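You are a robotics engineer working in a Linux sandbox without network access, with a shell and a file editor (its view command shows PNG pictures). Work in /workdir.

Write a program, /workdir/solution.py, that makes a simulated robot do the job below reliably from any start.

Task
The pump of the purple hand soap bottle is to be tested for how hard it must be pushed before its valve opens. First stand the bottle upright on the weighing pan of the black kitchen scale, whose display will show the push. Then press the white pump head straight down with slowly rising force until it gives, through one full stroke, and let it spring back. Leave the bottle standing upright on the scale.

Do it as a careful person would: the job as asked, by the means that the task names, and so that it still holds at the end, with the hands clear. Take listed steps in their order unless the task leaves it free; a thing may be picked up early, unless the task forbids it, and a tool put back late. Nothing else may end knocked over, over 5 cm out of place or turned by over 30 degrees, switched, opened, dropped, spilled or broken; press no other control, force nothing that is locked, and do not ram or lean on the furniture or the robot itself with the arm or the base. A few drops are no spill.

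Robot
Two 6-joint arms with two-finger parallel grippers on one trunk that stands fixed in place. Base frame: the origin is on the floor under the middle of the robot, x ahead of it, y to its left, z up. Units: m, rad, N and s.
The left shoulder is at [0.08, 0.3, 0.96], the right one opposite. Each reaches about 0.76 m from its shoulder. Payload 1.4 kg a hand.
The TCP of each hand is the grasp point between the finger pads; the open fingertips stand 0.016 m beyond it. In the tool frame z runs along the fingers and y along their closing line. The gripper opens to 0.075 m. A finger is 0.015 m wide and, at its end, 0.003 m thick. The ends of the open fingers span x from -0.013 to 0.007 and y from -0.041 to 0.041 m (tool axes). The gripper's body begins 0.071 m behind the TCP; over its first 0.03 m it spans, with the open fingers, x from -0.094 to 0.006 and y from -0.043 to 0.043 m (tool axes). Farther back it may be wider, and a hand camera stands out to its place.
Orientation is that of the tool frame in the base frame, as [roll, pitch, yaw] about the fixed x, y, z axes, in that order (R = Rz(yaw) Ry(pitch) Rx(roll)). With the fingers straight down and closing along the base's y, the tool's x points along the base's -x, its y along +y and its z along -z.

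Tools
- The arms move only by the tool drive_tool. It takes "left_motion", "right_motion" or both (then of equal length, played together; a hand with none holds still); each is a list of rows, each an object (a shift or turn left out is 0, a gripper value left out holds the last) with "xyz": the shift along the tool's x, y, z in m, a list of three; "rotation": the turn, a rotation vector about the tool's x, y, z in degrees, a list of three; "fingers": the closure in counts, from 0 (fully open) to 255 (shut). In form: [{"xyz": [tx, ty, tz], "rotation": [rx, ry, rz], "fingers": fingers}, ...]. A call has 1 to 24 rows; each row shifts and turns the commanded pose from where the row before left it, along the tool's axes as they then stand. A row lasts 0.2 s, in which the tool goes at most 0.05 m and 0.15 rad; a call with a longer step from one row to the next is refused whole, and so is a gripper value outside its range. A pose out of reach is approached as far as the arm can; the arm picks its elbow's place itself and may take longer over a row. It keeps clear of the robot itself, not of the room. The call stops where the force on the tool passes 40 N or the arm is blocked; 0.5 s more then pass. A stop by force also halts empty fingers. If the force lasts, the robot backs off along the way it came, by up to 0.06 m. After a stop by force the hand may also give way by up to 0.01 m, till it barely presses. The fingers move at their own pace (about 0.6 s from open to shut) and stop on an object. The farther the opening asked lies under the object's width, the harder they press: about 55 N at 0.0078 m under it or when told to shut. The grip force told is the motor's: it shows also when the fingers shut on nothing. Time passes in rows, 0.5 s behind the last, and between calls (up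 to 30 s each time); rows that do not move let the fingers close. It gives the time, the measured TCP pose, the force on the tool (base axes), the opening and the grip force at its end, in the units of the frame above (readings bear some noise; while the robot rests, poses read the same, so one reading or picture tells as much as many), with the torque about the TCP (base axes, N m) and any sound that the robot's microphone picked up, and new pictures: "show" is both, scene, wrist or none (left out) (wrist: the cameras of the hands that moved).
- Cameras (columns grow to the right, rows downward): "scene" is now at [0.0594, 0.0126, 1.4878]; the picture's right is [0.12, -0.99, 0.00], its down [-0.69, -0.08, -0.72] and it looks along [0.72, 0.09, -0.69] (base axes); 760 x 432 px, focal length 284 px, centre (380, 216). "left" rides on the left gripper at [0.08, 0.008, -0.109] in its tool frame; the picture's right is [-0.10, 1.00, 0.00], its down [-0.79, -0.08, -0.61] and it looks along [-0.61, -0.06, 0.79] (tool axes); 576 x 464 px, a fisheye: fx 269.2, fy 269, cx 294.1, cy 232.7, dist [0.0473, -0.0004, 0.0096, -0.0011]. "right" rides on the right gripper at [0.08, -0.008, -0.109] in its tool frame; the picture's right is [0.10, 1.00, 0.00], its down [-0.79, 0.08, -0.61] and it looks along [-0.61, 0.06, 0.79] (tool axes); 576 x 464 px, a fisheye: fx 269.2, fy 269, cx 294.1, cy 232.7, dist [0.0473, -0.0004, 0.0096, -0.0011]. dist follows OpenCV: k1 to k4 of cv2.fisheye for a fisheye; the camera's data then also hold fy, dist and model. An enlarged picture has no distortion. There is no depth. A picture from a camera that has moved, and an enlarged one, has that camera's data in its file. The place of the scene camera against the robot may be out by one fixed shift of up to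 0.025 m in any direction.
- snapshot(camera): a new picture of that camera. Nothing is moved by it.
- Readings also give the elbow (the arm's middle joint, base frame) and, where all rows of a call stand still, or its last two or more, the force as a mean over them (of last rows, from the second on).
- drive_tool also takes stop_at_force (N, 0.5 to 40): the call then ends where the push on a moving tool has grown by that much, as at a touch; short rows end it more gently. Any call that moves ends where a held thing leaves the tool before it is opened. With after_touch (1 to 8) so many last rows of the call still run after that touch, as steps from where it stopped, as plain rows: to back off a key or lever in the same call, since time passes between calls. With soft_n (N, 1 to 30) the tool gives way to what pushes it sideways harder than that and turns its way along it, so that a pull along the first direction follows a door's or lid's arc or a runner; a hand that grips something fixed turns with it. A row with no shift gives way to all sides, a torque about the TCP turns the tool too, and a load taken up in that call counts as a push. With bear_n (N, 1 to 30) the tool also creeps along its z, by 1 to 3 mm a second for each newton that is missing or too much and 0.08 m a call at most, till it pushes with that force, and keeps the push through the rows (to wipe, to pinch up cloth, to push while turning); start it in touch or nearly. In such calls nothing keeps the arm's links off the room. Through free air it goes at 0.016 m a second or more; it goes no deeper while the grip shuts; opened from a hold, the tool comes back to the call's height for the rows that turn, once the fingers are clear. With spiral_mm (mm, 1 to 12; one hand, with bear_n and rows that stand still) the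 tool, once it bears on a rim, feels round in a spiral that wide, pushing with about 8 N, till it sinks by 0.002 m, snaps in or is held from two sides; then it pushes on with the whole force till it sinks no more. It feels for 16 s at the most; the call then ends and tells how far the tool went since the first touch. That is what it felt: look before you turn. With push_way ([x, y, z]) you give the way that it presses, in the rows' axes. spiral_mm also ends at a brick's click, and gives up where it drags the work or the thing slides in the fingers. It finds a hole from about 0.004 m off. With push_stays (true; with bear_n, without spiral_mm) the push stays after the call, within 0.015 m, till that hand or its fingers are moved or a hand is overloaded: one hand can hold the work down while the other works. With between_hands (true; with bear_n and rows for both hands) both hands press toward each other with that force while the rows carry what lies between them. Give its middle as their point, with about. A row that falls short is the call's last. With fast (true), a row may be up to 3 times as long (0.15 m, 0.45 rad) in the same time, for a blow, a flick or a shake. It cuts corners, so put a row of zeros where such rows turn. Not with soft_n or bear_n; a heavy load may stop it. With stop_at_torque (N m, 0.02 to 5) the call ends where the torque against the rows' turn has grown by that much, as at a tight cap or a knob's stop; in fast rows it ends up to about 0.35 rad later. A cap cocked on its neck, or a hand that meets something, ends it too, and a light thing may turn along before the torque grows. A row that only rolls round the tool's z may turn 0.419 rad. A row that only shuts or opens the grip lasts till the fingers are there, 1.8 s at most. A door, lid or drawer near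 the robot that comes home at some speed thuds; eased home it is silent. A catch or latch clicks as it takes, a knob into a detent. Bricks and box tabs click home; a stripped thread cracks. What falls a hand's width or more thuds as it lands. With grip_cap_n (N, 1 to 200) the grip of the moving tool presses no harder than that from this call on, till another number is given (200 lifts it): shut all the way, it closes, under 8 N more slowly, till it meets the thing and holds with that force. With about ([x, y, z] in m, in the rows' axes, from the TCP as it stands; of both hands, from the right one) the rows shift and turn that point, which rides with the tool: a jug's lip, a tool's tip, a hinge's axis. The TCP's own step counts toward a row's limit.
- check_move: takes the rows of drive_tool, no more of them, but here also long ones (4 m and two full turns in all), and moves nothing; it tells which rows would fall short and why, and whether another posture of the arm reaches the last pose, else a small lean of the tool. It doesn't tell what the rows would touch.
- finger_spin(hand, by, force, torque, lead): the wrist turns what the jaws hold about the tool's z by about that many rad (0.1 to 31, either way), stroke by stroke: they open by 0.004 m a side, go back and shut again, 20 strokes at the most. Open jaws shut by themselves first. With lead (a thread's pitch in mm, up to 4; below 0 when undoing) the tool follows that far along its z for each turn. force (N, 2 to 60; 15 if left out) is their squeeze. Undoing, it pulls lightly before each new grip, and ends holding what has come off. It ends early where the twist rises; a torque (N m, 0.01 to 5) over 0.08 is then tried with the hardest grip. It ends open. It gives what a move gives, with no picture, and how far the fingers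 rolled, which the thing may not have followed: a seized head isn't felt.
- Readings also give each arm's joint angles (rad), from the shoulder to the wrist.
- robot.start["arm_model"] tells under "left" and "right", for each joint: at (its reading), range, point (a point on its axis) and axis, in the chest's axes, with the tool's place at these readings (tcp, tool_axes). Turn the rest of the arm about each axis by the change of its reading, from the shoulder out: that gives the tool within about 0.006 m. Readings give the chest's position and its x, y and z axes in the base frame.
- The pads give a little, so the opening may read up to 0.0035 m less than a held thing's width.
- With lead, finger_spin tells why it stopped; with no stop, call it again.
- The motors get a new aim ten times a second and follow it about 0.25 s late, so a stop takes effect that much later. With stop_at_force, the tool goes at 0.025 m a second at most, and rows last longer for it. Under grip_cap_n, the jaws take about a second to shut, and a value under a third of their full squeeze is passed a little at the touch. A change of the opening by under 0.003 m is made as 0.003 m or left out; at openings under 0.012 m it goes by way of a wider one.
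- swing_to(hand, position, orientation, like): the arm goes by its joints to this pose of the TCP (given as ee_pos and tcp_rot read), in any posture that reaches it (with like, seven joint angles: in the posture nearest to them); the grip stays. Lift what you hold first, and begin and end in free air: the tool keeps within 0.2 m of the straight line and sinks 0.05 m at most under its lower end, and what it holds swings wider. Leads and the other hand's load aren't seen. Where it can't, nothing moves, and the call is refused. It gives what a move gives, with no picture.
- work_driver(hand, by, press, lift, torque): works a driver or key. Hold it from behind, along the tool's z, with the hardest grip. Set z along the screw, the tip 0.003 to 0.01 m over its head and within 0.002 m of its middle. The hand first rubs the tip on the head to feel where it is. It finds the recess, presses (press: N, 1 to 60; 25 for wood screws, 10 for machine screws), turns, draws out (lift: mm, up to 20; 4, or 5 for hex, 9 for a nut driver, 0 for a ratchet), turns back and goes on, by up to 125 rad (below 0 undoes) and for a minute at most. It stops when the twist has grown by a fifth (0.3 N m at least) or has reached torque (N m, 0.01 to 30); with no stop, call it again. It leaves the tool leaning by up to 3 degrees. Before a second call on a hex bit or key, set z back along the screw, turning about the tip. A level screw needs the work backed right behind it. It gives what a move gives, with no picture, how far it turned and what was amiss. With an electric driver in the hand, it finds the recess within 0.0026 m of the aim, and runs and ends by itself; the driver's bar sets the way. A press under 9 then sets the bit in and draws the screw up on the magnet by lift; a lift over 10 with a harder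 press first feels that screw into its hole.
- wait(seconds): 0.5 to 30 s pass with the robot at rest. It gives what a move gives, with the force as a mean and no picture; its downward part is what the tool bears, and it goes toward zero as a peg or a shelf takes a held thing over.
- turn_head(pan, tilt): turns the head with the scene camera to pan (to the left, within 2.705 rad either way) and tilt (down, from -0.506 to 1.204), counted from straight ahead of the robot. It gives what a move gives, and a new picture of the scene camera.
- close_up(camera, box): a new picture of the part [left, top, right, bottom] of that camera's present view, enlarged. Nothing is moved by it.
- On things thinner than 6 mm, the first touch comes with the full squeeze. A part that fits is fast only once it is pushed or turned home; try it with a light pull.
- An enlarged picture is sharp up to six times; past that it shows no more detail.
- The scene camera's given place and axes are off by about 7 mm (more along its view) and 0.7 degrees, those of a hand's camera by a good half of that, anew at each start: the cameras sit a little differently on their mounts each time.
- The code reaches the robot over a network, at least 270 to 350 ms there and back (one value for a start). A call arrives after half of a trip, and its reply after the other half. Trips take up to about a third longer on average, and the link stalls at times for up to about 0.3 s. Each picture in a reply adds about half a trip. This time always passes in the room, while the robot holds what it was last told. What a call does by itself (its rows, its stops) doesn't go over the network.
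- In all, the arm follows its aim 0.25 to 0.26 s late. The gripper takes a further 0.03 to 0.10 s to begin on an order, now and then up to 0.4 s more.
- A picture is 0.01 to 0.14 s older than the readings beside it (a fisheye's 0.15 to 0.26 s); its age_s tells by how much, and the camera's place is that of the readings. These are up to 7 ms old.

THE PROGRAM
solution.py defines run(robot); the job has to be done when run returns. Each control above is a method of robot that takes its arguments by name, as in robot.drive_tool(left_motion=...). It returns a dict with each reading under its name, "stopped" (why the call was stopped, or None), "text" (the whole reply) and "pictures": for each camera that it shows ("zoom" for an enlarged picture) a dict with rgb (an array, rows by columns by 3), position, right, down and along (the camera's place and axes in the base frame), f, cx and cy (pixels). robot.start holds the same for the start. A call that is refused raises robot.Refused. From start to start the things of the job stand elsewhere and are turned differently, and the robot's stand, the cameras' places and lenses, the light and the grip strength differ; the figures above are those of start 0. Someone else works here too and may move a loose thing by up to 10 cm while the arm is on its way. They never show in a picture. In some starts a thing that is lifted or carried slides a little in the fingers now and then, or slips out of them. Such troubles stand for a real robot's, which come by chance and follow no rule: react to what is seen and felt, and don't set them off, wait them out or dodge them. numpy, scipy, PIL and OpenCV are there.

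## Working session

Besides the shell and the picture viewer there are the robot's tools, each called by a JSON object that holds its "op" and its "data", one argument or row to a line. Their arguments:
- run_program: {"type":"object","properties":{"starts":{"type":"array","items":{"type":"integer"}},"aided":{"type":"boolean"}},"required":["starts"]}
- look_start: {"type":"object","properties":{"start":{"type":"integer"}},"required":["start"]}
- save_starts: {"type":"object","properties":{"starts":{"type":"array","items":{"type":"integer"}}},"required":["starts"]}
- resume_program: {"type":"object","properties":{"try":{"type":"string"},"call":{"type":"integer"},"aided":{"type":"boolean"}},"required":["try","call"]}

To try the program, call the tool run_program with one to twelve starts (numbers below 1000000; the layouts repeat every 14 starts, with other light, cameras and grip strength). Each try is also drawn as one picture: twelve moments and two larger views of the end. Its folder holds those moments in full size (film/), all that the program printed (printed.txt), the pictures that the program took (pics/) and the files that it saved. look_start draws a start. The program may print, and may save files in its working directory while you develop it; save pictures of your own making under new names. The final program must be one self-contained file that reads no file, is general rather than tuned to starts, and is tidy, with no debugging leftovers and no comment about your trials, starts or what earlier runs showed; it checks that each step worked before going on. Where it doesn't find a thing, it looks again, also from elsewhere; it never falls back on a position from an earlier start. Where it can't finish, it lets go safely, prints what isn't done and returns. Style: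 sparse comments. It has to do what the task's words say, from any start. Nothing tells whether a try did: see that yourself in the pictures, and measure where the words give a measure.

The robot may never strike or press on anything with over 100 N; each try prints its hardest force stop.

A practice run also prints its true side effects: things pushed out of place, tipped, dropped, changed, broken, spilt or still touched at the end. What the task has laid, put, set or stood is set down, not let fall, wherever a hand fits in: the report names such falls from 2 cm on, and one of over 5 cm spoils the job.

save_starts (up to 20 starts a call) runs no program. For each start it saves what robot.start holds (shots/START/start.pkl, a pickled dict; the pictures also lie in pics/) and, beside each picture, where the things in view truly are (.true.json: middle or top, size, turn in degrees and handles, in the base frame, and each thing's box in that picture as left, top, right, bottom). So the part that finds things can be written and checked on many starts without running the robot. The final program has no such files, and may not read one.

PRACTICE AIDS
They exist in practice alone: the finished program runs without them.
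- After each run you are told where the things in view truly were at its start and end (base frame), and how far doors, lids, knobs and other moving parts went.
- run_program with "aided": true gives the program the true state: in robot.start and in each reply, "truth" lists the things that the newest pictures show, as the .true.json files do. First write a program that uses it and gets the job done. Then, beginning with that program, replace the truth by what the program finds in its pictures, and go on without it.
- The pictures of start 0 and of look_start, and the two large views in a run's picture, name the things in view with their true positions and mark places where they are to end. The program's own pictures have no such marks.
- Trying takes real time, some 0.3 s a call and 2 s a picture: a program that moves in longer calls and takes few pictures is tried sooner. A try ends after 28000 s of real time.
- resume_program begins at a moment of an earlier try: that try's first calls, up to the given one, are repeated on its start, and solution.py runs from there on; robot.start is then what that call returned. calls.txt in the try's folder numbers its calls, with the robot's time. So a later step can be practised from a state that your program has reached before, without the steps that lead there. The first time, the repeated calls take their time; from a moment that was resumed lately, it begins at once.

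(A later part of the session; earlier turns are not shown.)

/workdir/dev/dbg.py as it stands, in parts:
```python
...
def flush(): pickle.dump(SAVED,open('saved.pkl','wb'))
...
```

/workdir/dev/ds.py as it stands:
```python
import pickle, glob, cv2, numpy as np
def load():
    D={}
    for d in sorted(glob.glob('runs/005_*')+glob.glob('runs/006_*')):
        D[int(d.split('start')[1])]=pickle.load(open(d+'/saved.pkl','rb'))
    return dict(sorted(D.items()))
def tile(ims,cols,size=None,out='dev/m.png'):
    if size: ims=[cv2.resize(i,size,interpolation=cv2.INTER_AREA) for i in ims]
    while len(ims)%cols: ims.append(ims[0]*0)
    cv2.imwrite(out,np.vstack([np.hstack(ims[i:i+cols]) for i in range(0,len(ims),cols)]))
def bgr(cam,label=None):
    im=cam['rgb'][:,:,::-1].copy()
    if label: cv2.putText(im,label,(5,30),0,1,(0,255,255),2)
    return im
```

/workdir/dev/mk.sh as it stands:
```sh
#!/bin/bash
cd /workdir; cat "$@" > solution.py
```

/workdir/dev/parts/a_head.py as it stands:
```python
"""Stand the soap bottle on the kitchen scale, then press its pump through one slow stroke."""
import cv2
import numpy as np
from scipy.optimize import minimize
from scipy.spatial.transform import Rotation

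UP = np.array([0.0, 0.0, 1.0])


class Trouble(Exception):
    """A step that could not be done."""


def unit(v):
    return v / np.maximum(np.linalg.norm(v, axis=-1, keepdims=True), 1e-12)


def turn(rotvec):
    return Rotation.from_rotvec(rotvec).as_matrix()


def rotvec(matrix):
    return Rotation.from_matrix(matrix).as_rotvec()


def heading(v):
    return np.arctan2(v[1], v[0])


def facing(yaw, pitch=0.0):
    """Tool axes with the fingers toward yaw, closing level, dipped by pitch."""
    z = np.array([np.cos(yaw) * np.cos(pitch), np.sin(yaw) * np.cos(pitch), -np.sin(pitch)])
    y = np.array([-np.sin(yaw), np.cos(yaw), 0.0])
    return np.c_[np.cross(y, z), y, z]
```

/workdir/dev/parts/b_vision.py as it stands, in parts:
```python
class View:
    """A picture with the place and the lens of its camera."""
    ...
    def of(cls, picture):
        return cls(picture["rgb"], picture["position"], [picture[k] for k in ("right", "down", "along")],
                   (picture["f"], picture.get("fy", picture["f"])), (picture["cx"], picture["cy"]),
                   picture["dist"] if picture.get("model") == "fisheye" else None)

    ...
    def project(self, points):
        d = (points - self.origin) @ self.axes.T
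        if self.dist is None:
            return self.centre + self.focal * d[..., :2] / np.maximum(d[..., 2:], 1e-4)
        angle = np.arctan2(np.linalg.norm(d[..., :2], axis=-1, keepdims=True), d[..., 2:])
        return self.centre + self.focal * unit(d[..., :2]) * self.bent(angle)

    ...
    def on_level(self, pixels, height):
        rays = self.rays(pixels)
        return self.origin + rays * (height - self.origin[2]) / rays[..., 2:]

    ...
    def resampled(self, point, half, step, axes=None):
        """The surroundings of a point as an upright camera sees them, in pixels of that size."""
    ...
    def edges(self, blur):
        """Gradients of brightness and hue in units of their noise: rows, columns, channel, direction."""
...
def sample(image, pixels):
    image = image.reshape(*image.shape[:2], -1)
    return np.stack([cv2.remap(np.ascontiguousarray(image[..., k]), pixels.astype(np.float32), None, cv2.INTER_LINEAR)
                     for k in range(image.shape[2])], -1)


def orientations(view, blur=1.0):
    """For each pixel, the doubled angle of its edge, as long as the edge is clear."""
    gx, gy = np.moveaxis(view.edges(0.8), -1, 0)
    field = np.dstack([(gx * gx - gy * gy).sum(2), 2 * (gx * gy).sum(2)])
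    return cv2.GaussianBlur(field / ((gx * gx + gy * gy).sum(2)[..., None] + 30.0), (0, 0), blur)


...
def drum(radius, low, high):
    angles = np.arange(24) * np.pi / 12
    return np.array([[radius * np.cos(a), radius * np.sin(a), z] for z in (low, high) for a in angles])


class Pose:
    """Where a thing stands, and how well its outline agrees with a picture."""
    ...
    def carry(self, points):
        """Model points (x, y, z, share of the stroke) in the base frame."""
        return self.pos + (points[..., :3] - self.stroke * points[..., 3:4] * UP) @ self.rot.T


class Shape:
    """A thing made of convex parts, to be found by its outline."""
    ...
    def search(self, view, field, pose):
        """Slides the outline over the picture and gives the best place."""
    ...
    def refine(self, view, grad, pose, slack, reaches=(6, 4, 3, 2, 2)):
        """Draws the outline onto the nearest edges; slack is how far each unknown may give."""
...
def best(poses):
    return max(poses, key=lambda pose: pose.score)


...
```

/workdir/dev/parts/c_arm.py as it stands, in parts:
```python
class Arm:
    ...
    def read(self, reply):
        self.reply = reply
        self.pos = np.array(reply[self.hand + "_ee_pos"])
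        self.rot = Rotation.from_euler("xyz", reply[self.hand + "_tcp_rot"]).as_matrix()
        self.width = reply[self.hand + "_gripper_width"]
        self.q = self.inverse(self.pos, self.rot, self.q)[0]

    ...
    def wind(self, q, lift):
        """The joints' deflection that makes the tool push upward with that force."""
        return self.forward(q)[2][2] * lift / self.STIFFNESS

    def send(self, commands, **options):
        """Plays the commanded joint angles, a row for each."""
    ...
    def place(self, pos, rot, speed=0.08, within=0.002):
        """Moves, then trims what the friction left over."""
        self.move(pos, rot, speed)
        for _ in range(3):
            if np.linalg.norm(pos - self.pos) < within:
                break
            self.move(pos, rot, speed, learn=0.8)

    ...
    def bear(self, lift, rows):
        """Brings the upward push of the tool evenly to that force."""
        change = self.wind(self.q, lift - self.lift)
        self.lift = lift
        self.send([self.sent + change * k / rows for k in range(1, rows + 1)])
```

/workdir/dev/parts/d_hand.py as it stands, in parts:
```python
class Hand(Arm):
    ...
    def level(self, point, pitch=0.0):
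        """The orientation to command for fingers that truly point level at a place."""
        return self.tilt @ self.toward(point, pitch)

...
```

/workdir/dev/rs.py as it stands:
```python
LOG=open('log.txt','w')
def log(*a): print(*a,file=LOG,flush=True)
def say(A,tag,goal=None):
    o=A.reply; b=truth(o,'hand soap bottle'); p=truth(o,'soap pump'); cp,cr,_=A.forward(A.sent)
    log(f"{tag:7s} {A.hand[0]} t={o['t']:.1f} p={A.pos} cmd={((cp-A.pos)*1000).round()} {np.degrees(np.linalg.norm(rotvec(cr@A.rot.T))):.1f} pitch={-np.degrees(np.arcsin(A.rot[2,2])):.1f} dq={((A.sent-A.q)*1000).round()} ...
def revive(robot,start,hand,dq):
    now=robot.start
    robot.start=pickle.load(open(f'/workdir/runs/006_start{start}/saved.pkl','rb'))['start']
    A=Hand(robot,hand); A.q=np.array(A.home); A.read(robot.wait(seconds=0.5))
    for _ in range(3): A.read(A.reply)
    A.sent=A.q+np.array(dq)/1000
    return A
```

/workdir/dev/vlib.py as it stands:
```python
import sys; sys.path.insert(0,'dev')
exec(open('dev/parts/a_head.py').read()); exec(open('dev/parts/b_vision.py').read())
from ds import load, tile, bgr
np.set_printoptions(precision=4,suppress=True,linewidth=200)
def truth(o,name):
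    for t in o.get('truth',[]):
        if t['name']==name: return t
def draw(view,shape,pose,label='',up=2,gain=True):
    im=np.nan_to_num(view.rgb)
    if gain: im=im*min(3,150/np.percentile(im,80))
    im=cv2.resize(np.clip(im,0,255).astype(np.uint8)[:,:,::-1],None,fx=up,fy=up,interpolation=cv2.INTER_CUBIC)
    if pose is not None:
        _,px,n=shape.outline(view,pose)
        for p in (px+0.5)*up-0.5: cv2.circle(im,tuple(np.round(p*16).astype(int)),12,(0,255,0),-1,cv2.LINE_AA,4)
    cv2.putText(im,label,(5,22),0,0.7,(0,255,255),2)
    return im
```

```bash
cd /workdir; for d in runs/00[89]* runs/01[0-5]*; do echo "== $d"; sed -n '/^def run/,$p' $d/solution.py | cut -c1-220 | head -30; done | head -150
```

```text
== runs/008_start10
def run(robot):
  try:
    log(list(robot.start))
    A=revive(robot,10,'left',[2,10,5,-7,4,-1]); say(A,'go'); log(A.q,A.forward(A.q)[2][2])
    cam=robot.snapshot(camera='scene')['pictures']['scene']; pan=np.array([0.618,0.272,0.932])
    try:
        for L in [3,6]+list(np.arange(6.25,14,0.25)):
            A.bear(-L,8 if L<6.1 else 1); say(A,'press')
    except Trouble as e: log(A.reply['text'][:600]); say(A,'stop')
    down=(A.rot.T@-UP).tolist()
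    for k in range(3):
        A.read(robot.drive_tool(left_motion=[{}]*24,bear_n=14,push_way=down,push_stays=True)); log(A.reply['text'][:400]); say(A,'bear')
        zoom(robot,cam,pan-[0.09,0,0],45,f's{k}')
  finally: flush()
== runs/009_start10
def run(robot):
  try:
    A=revive(robot,10,'left',[2,10,5,-7,4,-1]); say(A,'go'); home=A.pos.copy(),A.rot.copy()
    cam=robot.snapshot(camera='scene')['pictures']['scene']; pan=np.array([0.618,0.272,0.932])
    def call(tag,rows,**k):
        A.read(robot.drive_tool(left_motion=rows,**k)); log(tag,A.reply['stopped'],[ (k,v) for k,v in A.reply.items() if k.startswith('left') and ('mean' in k or 'press' in k)],A.reply['text'].split('head pan')[-1][:300]
    def back():
        zoom(robot,cam,pan-[0.09,0,0],45,f's{len(SAVED)}')
        try: A.read(robot.drive_tool(left_motion=[{"xyz":(A.rot.T@UP*0.03).tolist()}]*4,stop_at_force=40))
        except Exception as e: log(e)
        say(A,'up'); A.sent=A.q.copy(); A.lift=0
        A.place(home[0]+0.01*UP,home[1]); A.place(*home); say(A,'back')
    # 1: wind up, then bear with still rows
    A.bear(-6,8); say(A,'press')
    down=(A.forward(A.sent)[1].T@-UP).tolist()
    call('v1',[{}]*10,bear_n=14,push_way=down,push_stays=True); back()
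    # 2: all in one bear call
    q0=A.sent.copy(); w=A.wind(A.q,-6.0)
    rows=rows_for(A,[q0+w*k/20 for k in range(1,21)],q0)
    for r in rows: r['rotation']=(2*np.array(r['rotation'])).tolist()
    call('v2',rows+[{}]*4,bear_n=14,push_way=(A.rot.T@-UP).tolist(),push_stays=True); back()
    # 3: stop_at_force
    q0=A.sent.copy(); w=A.wind(A.q,-13.0)
    call('v3',rows_for(A,[q0+w*k/24 for k in range(1,25)],q0),stop_at_force=30); back()
  finally: flush()
== runs/010_start10
def run(robot):
  try:
    A=revive(robot,10,'left',[2,10,5,-7,4,-1]); say(A,'go'); home=A.pos.copy(),A.rot.copy()
    def call(tag,rows,**k):
        A.read(robot.drive_tool(left_motion=rows,**k)); log(tag,A.reply['stopped'],[ (k,v) for k,v in A.reply.items() if k.startswith('left') and ('mean' in k or 'press' in k)]); say(A,tag)
    def back():
        A.lift=0; A.sent=A.q.copy() if A.reply['stopped'] else A.sent
        A.place(home[0]+0.01*UP,home[1]); A.place(*home); say(A,'back')
    q0=A.sent.copy(); w=A.wind(A.q,-13.0)
    call('hold',rows_for(A,[q0+w*k/8 for k in range(1,9)],q0)+[{}]*16); back()
    q0=A.sent.copy(); w=A.wind(A.q,-13.0)
    call('updown',rows_for(A,[q0+w*k/8 for k in list(range(1,9))+[8]*8+list(range(7,-1,-1))],q0),stop_at_force=30); back()
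    A.move(A.pos-0.15*A.rot[:,2])
    for P,pitch in (([0.42,0.05,0.95],1.3),([0.6,0.0,0.95],1.0)):
        P=np.array(P); R=A.toward(P,pitch)
        A.swing(P+[0,0,0.1],R); A.place(P,R); A.move(P-0.03*UP,R,speed=0.03); say(A,'touch'); log(A.forward(A.q)[2][2])
        try:
            for L in [3,6]+list(np.arange(7,25,1.0)):
                A.bear(-L,4 if L<6.1 else 1); say(A,'press')
        except Trouble as e: log(e)
        A.move(A.pos+0.12*UP)
  finally: flush()
== runs/011_start10
def run(robot):
  try:
    A=revive(robot,10,'left',[2,10,5,-7,4,-1]); say(A,'go'); home=A.pos.copy(),A.rot.copy()
    A.move(A.pos-0.2*A.rot[:,2])
    for P,pitch in (([0.42,0.1,0.955],1.4),([0.6,0.0,0.955],0.9)):
        P=np.array(P); R=A.toward(P,pitch)
        A.swing(np.array([0.45,0.1,1.08]),A.toward(P,0.5))
        A.swing(P+[0,0,0.02],R); A.place(P,R); A.move(P-0.03*UP,R,speed=0.03,learn=0); say(A,'touch'); log(A.forward(A.q)[2][2])
        try:
            for L in [3,6]+list(np.arange(7,25,1.0)):
                A.bear(-L,4 if L<6.1 else 1); say(A,'press')
        except Trouble as e: log(e)
        A.move(A.pos+0.04*UP)
  finally: flush()
== runs/012_start10
def run(robot):
  try:
    A=revive(robot,10,'left',[-4,112,76,-2,-3,1]); say(A,'go'); A.lift=-24
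    try:
        for L in np.arange(25,38,1.0):
            A.bear(-L,1); say(A,'press')
    except Trouble as e: log(e)
  finally: flush()
== runs/013_start10
def run(robot):
  try:
    A=revive(robot,10,'left',[2,10,5,-7,4,-1]); say(A,'go'); home=A.pos.copy(),A.rot.copy()
    def call(tag,rows,**k):
        A.read(robot.drive_tool(left_motion=rows,show='both',**k)); log(tag,A.reply['stopped'],[ (k,v) for k,v in A.reply.items() if k.startswith('left') and ('mean' in k or 'press' in k) or 'sound' in k],A.reply['pictur
    def back():
        A.lift=0
        A.read(robot.drive_tool(left_motion=[{"xyz":(A.rot.T@UP*0.01).tolist()}]*3)); A.sent=A.q+np.array([0,-5,5,-5,0,0])/1000
        A.place(*home); say(A,'back')
    for F in (10,13,16,19):
        q0=A.sent.copy(); w=A.wind(A.q,-F)
        call(f'hold{F}',rows_for(A,[q0+w*k/16 for k in range(1,17)],q0)+[{}]*6); back()
  finally: flush()
== runs/014_start10
def run(robot):
  try:
    A=revive(robot,10,'left',[2,10,5,-7,4,-1]); say(A,'go'); A.offset=np.array([0.0016,-0.0032,-0.0026])
    cam=robot.snapshot(camera='scene')['pictures']['scene']; pan=np.array([0.618,0.272,0.932])
    g=np.array([0.6215,0.268,1.0865])
    A.move(A.pos+0.03*UP); A.move(A.pos-0.04*A.rot[:,2])
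    R=facing(np.radians(-66),0.1); z=facing(np.radians(-66))[:,2]
    A.swing(g-0.05*z+0.09*UP,R)
    for back,dz in ((0.05,0.085),(0.008,0.075),(0.008,0.066)):
        A.place(g-back*z+dz*UP,R)
        v=A.close_up(g+0.025*UP,0.07); p=search_pump(v,g,0.03,3); g=p.pos; log('look',p.pos,round(p.score,2),p.rot[:,2]); say(A,'pre',g)
    log(A.q,A.forward(A.q)[2][2])
    try:
      for L in range(2,24,1):
        A.bear(-L,3); say(A,'press',g)
        v=A.close_up(g+0.025*UP,0.06); p=fit_pump(v,p,0.01); log('   see',((p.pos-g)*1000).round(1),round(p.score,2),p.rot[:,2],round(p.stroke*1000,1))
        zoom(robot,cam,pan-[0.09,0,0],30,f's{L}')
    except Trouble as e: log(e)
  finally: flush()
== runs/015_start10
def run(robot):
  try:
    A=revive(robot,10,'left',[2,10,5,-7,4,-1]); say(A,'go'); A.offset=np.array([0.0016,-0.0032,-0.0026])
    cam=robot.snapshot(camera='scene')['pictures']['scene']; pan=np.array([0.618,0.272,0.932])
    g=np.array([0.6215,0.268,1.0865])
    A.move(A.pos+0.03*UP); A.move(A.pos-0.04*A.rot[:,2])
    R=facing(np.radians(-58),0.05); z=facing(np.radians(-58))[:,2]
    A.swing(g-0.04*z+0.085*UP,R)
    for back,dz in ((0.04,0.085),(0.008,0.075),(0.008,0.066)):
        A.place(g-back*z+dz*UP,R)
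        v=A.close_up(g+0.025*UP,0.07); p=search_pump(v,g,0.03,3); g=p.pos; log('look',p.pos,round(p.score,2),p.rot[:,2]); say(A,'pre',g)
    log(A.q,A.forward(A.q)[2][2])
    try:
      for L in range(2,24,1):
        A.bear(-L,3); say(A,'press',g)
        v=A.close_up(g+0.025*UP,0.06); p=fit_pump(v,p,0.01); log('   see',((p.pos-g)*1000).round(1),round(p.score,2),p.rot[:,2],round(p.stroke*1000,1))
        zoom(robot,cam,pan-[0.09,0,0],30,f's{L}')
    except Trouble as e: log(e)
  finally: flush()
```

```bash
cd /workdir; cat > dev/e7.py <<'E'
def run(robot):
  try:
    A=revive(robot,10,'left',[2,10,5,-7,4,-1]); say(A,'go'); home=A.pos.copy(),A.rot.copy()
    def back():
        A.lift=0
        A.read(robot.drive_tool(left_motion=[{"xyz":(A.rot.T@UP*0.01).tolist()}]*3)); A.sent=A.q+np.array([0,-5,5,-5,0,0])/1000
        A.place(*home); say(A,'back')
    try:
        for L in (4,7,10,13,15):
            change=A.wind(A.q,-L-A.lift); A.lift=-L
            A.send([A.sent+change*k/5 for k in range(1,6)],soft_n=30); say(A,'soft'); log(A.reply['text'][:200])
        A.bear(0,10)
    except Trouble as e: log(e); say(A,'stop')
    back()
    try:
        A.bear(-6,8); say(A,'press')
        w=A.wind(A.q,-1.0); q0=A.sent
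        A.lift=-7.5
        A.send([q0+w*k for k in list(np.linspace(0,9.5,12)[1:])+[9.5]*5+list(np.linspace(9.5,1.5,5)[1:])]); say(A,'hyst')
        A.read(robot.wait(seconds=2)); say(A,'wait')
        A.bear(0,10); say(A,'rel')
    except Trouble as e: log(e); say(A,'stop')
  finally: flush()
E
dev/mk.sh dev/parts/{a_head,b_vision,c_arm,d_hand}.py dev/dbg.py dev/rs.py dev/e7.py
```

```text
(no output)
```

{"op": "resume_program", "data": {
  "try": "007_start10",
  "call": 47,
  "aided": true
}}

```text
start 10: the program ran to its end; ended at 109 s after 13 calls; force stops 0; side effects: none; picture: runs/017_start10/film.png
truly, at the start (base frame, m): hand soap bottle middle [0.6, 0.052, 0.997], turned -90.0 degrees; kitchen scale pan top [0.618, 0.272, 0.932], turned -90.0 degrees; soap pump middle [0.603, 0.044, 1.121], slid to -0.0 (shut 0.0, open 0.013); kitchen scale tare button middle [0.514, 0.217, 0.933], slid to -0.0 (shut 0.0, open 0.002); disposal switch middle [0.318, -0.42, 0.78], turned to -6.0 degrees (shut -6.0, open 6.0); kitchen scale middle [0.6, 0.272, 0.923], turned -90.0 degrees; soap pump collar middle [0.6, 0.052, 1.009], turned -90.0 degrees
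truly, at the end (base frame, m): hand soap bottle middle [0.614, 0.269, 1.015], turned -69.0 degrees; kitchen scale pan top [0.618, 0.272, 0.932], turned -90.0 degrees; soap pump middle [0.619, 0.263, 1.139], slid to -0.0 (shut 0.0, open 0.013); soap pump collar middle [0.614, 0.269, 1.027], turned -69.0 degrees; kitchen scale middle [0.6, 0.272, 0.923], turned -90.0 degrees; kitchen scale tare button middle [0.514, 0.217, 0.933], slid to -0.0 (shut 0.0, open 0.002); disposal switch middle [0.318, -0.42, 0.78], turned to -6.0 degrees (shut -6.0, open 6.0); spray button middle [0.664, -0.633, 1.156], slid to -0.0 (shut 0.0, open 0.003)
truly, parts that move: soap pump slides from 0 (shut) to 13 (open) mm: -0 at the start, -0 to 6.4 on the way, -0 at the end; kitchen scale tare button slides from 0 (shut) to 2 (open) mm: -0 at the start, -0 to -0 on the way, -0 at the end; disposal switch turns from -6 (shut) to 6 (open) degrees: -6 at the start, -6 to -6 on the way, -6 at the end; spray button slides from 0 (shut) to 3 (open) mm: -0 at the start, -0 to -0 on the way, -0 at the end
```

```bash
cd /workdir; cut -c1-260 runs/017_start10/log.txt
```

```text
go      l t=82.1 p=[0.6128 0.2679 1.1533] cmd=[ 2. -1. -6.] 0.5 pitch=6.1 dq=[ 2. 10.  5. -7.  4. -1.] L=0.0 F=[0.4, 0.9, 1.3] | ([0.614, 0.269, 1.015], 0) -0.0
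soft    l t=84.0 p=[0.6132 0.268  1.1444] cmd=[ -5.  -0. -44.] 7.5 pitch=7.3 dq=[ 2. 29. 22. 80.  4.  1.] L=-4.0 F=[0.9, -0.6, 4.2] | ([0.614, 0.269, 1.015], 0) 0.0029
t: 84.0
left_ee_pos: [0.6132, 0.268, 1.1444]
left_tcp_rot: [3.045, 1.442, 2.986]
left_contact_force: [0.9, -0.6, 4.2]
left_wrist_torque: [0.01, 0.03, -0.05]
left_gripper_width: 0.0
left_gripper_force:
soft    l t=85.9 p=[0.6134 0.2677 1.1398] cmd=[-13.   1. -74.] 13.2 pitch=7.9 dq=[  0.  46.  36. 149.  -0.   2.] L=-7.0 F=[0.1, -0.1, 7.6] | ([0.614, 0.269, 1.015], 0) 0.0063
t: 85.9
left_ee_pos: [0.6134, 0.2677, 1.1398]
left_tcp_rot: [3.04, 1.432, 2.983]
left_contact_force: [0.1, -0.1, 7.6]
left_wrist_torque: [-0.03, -0.08, 0.0]
left_gripper_width: 0.0
left_gripper_force:
the left arm was stopped: stopped in row 5 (left hand): the arm was blocked (hand on something outside); the commanded pose is now the measured one
stop    l t=88.3 p=[0.6163 0.2684 1.1491] cmd=[-0.  0. -0.] 0.0 pitch=5.7 dq=[0. 0. 0. 0. 0. 0.] L=0.0 F=[-0.5, -0.6, 0.8] | ([0.614, 0.269, 1.015], 0) -0.0
back    l t=95.2 p=[0.6131 0.2677 1.1556] cmd=[-5. -0. 15.] 1.7 pitch=6.2 dq=[ -2. -27.   1.  -3.  -8.  -0.] L=0.0 F=[-1.4, 0.3, -3.7] | ([0.614, 0.269, 1.015], 0) -0.0
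press   l t=97.7 p=[0.61   0.2681 1.1435] cmd=[-11.  -0. -44.] 8.1 pitch=8.9 dq=[ 1. 11. 35. 95.  0. -0.] L=-6.0 F=[2.5, 0.9, 5.0] | ([0.614, 0.269, 1.015], 0) 0.004
hyst    l t=102.7 p=[0.6113 0.268  1.1403] cmd=[-16.   0. -57.] 10.8 pitch=9.2 dq=[  2.  15.  44. 131.   1.  -3.] L=-7.5 F=[-2.1, 0.2, 2.6] | ([0.614, 0.269, 1.015], 0) 0.0064
wait    l t=105.6 p=[0.6113 0.2678 1.1406] cmd=[-16.   1. -58.] 11.0 pitch=9.0 dq=[  0.  16.  41. 136.  -2.  -3.] L=-7.5 F=[-0.3, 0.4, 3.8] | ([0.614, 0.269, 1.015], 0) 0.0061
rel     l t=108.5 p=[0.6127 0.268  1.1528] cmd=[-5. -0. 17.] 2.2 pitch=6.8 dq=[  1. -29.   2. -11.  -0.  -3.] L=0.0 F=[-0.9, 0.2, -3.2] | ([0.614, 0.269, 1.015], 0) -0.0
```

```bash
cd /workdir; cat > dev/parts/b_scene.py <<'E'
def slab(length, width, corner, *heights):
    """Rounded rectangles about the z axis."""
    angles = (np.arange(24) + 0.5) * np.pi / 12
    ways = np.c_[np.cos(angles), np.sin(angles)]
    ring = np.sign(ways) * [length / 2 - corner, width / 2 - corner] + corner * ways
    return np.concatenate([np.c_[ring, np.full(len(ring), z)] for z in heights])


# The scale about the middle of its pan, display toward -x; the soap about the bottle's foot, wide along y.
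SCALE_MIDDLE = np.array([-0.018, 0.0, 0.0])
SCALE = Shape([np.r_[slab(0.22, 0.17, 0.02, -0.002, 0), slab(0.209, 0.159, 0.016, -0.01)] + SCALE_MIDDLE], spacing=0.003)
DISPLAY = np.mgrid[-0.111:-0.095:5j, -0.026:0.026:9j, 0:0:1j].reshape(3, -1).T
SOAP = Shape([np.r_[slab(0.041, 0.0806, 0.02, 0.002), slab(0.0432, 0.0809, 0.02, 0.034),
                    slab(0.041, 0.074, 0.02, 0.105), slab(0.043, 0.06, 0.017, 0.129)],
              drum(0.0175, 0.149, 0.168)], spacing=0.002)
FROM_ABOVE = np.array([[0.0, -1, 0], [-1, 0, 0], [0, 0, -1]])


def brightness(view, points):
    return sample(view.rgb.astype(np.float32), view.project(points)[None])[0].sum(1)


def search_scale(view, middle, half, yaws, ranges, height_slack):
    """The scale's best place within half of a point."""
    top = view.resampled(middle, half + 0.15, 0.004, FROM_ABOVE)
    field = orientations(top)
    pose = best(SCALE.search(top, field, Pose(view.origin + (middle - view.origin) * share, turn(UP * yaw)))
                for yaw in yaws for share in ranges)
    top = view.resampled(pose.pos, 0.2, 0.002, FROM_ABOVE)
    slack = np.array([0.02, 0.02, height_slack, 1e-6, 1e-6, 0.1, 1e-6])
    return SCALE.refine(top, top.edges(1.0), pose, slack, (4, 3, 2, 2))


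def find_scale(view):
    middle = view.on_level(view.centre, WORKTOP)
    pose = search_scale(view, middle, 0.55, np.arange(-1.6, 1.55, 0.08), (0.92, 0.96, 1, 1.04, 1.08), 0.02)
    flipped = Pose(pose.carry(np.r_[2 * SCALE_MIDDLE, 0]), pose.rot @ turn(UP * np.pi), score=pose.score)
    return max(pose, flipped, key=lambda way: np.median(brightness(view, way.pos + DISPLAY @ way.rot.T)))


def off_scale(scale, points):
    """How far points lie outside the scale's plan; below zero inside it."""
    beyond = np.abs((points - scale.pos) @ scale.rot - SCALE_MIDDLE)[..., :2] - [0.11, 0.085]
    return beyond.max(-1)


def purple_pixel(view):
    red, green, blue = np.moveaxis(np.log(cv2.GaussianBlur(view.rgb.astype(np.float32), (0, 0), 1.0) + 12.0), 2, 0)
    reddish, bluish = red - green - 0.5 * np.median(red - green), blue - green - 0.5 * np.median(blue - green)
    purple = cv2.GaussianBlur(np.clip(np.minimum(2 * reddish, bluish) - 0.12, 0, 0.2), (0, 0), 11)
    _, amount, _, at = cv2.minMaxLoc(purple)
    return np.array(at, float) if amount > 0.006 else None


def search_bottle(view, middle, level):
    """The upright bottle about a point, with its foot at that level."""
    close = view.resampled(middle, 0.135, 0.0012)
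    field = orientations(close, 1.2)
    foot = view.on_level(view.project(middle), level + 0.065) - 0.065 * UP
    pose = best(SOAP.search(close, field, Pose(foot, turn(UP * yaw))) for yaw in np.arange(0, np.pi, 0.2))
    pose.pos = view.on_level(view.project(pose.pos), level)
    return SOAP.refine(close, close.edges(1.0), pose, np.array([0.02, 0.02, 1e-6, 1e-6, 1e-6, 0.2, 1e-6]), (4, 3, 2, 2))


E
python3 - <<'E'
import re
s=open('/workdir/dev/parts/a_head.py').read()
s=s.replace("from scipy.optimize import minimize\n","")
s=s.replace("UP = np.array([0.0, 0.0, 1.0])\n","""UP = np.array([0.0, 0.0, 1.0])
WORKTOP = 0.92      # where the search for the scale begins
PAN = 0.018         # the pan over the worktop
COLLAR = 0.159      # the middle of the pump's collar over the bottle's foot
HEAD = 0.055        # the top of the pump head over the middle of the collar
STROKE = 0.013
WEIGHT = 4.6
""")
open('/workdir/dev/parts/a_head.py','w').write(s)
E
sed -i 's#exec(open(.dev/parts/b_vision.py.).read())#exec(open("dev/parts/b_vision.py").read()); exec(open("dev/parts/b_scene.py").read())#' dev/vlib.py
cat > dev/w5.py <<'E'
exec(open('dev/vlib.py').read())
import time
D=load(); ims=[]
for s,d in D.items():
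    v=View.of(d['scene']['pictures']['scene']); t=time.time()
    p=find_scale(v); t1=time.time()-t
    T=np.array(truth(d['scene'],'kitchen scale pan')['top']); B=np.array(truth(d['scene'],'hand soap bottle')['centre']); B[2]=0.914
    px=purple_pixel(v); mid=v.on_level(px,p.pos[2]+0.05)
    z=View.of(d['bottle']['pictures']['zoom']); t=time.time(); b=search_bottle(z,mid,p.pos[2]-PAN); t2=time.time()-t; b2=search_bottle(z,mid,p.pos[2]); b3=search_bottle(v,mid,p.pos[2]-PAN)
    print(s,((p.pos-T)*1000).round(1),round(np.degrees(heading(p.rot[:,0])),1),round(p.score,2),round(t1,1),'| rel',((b.pos-p.pos-B+T)*1000).round(1),round(np.degrees(heading(b.rot[:,0]))),round(b.score,2),round(b2.score,2),round(t2,2),'| low',((b3.pos-b.pos)*1000).round(1),round(b3.score,2))
E
python3 dev/w5.py
```

```text
1 [-4.6 -4.4 13.9] 0.0 0.91 2.1 | rel [-1.9 -1.8 -0. ] 4 0.7 0.57 0.11 | low [ 1.6  0.7 -0. ] 0.67
2 [ 13.1 -12.7  -4.3] -0.2 0.95 2.1 | rel [ 0.1 -5.7 -0. ] 9 0.5 0.5 0.11 | low [ 1.8  1.  -0. ] 0.45
3 [ 6.3 11.9  8.1] 0.3 0.93 1.8 | rel [ 2.1 -0.5 -0. ] -1 0.64 0.47 0.09 | low [ 0.3  1.2 -0. ] 0.61
4 [-0.8 -5.9 13.6] 0.8 0.8 1.8 | rel [ 4.2 -3.  -0. ] 1 0.77 0.43 0.1 | low [ 0.7  1.  -0. ] 0.71
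5 [-2.3 19.5 17.3] 0.0 0.91 2.0 | rel [ 1.2 -2.8 -0. ] 3 0.64 0.57 0.1 | low [-1.7  1.1  0. ] 0.66
6 [ 8.8 12.4 12.9] 0.8 0.78 1.8 | rel [ 2.1  1.8 -0. ] 0 0.58 0.45 0.1 | low [-1.5  0.9  0. ] 0.6
7 [12.8  0.  16.4] 0.0 0.82 2.0 | rel [-1.1 -4.7  0. ] 2 0.79 0.63 0.1 | low [ 1.4  0.5 -0. ] 0.73
8 [12.3  2.9 12. ] 0.2 0.88 1.9 | rel [ 1.6 -3.  -0. ] 2 0.54 0.48 0.1 | low [ 0.9 -0.1  0. ] 0.59
9 [-14.3  -2.8  16.6] 0.8 0.78 1.8 | rel [ 3.2 -3.1 -0. ] 5 0.54 0.48 0.09 | low [0.9 0.5 0. ] 0.57
10 [10.3  5.3 10.2] 0.2 0.78 1.8 | rel [ 0.7  0.4 -0. ] -1 0.66 0.31 0.09 | low [-0.3  1.3  0. ] 0.65
11 [  9.3 -11.8  -5.5] 0.2 0.96 2.2 | rel [ 5.8 -3.6 -0. ] -1 0.63 0.37 0.1 | low [-0.2  0.8  0. ] 0.61
12 [16.  -5.1  8.2] 0.0 0.93 2.2 | rel [ 2.  -5.1 -0. ] 2 0.64 0.54 0.1 | low [ 0.3  0.5 -0. ] 0.64
13 [21.6 -7.5  4. ] -0.1 0.93 1.7 | rel [ 1.9 -4.9 -0. ] 2 0.63 0.52 0.09 | low [1.4 0.4 0. ] 0.69
14 [-17.1  -0.5  -2.3] 0.2 0.92 1.7 | rel [ 4.7 -3.7 -0. ] 0 0.6 0.44 0.09 | low [-0.6  1.   0. ] 0.65
```

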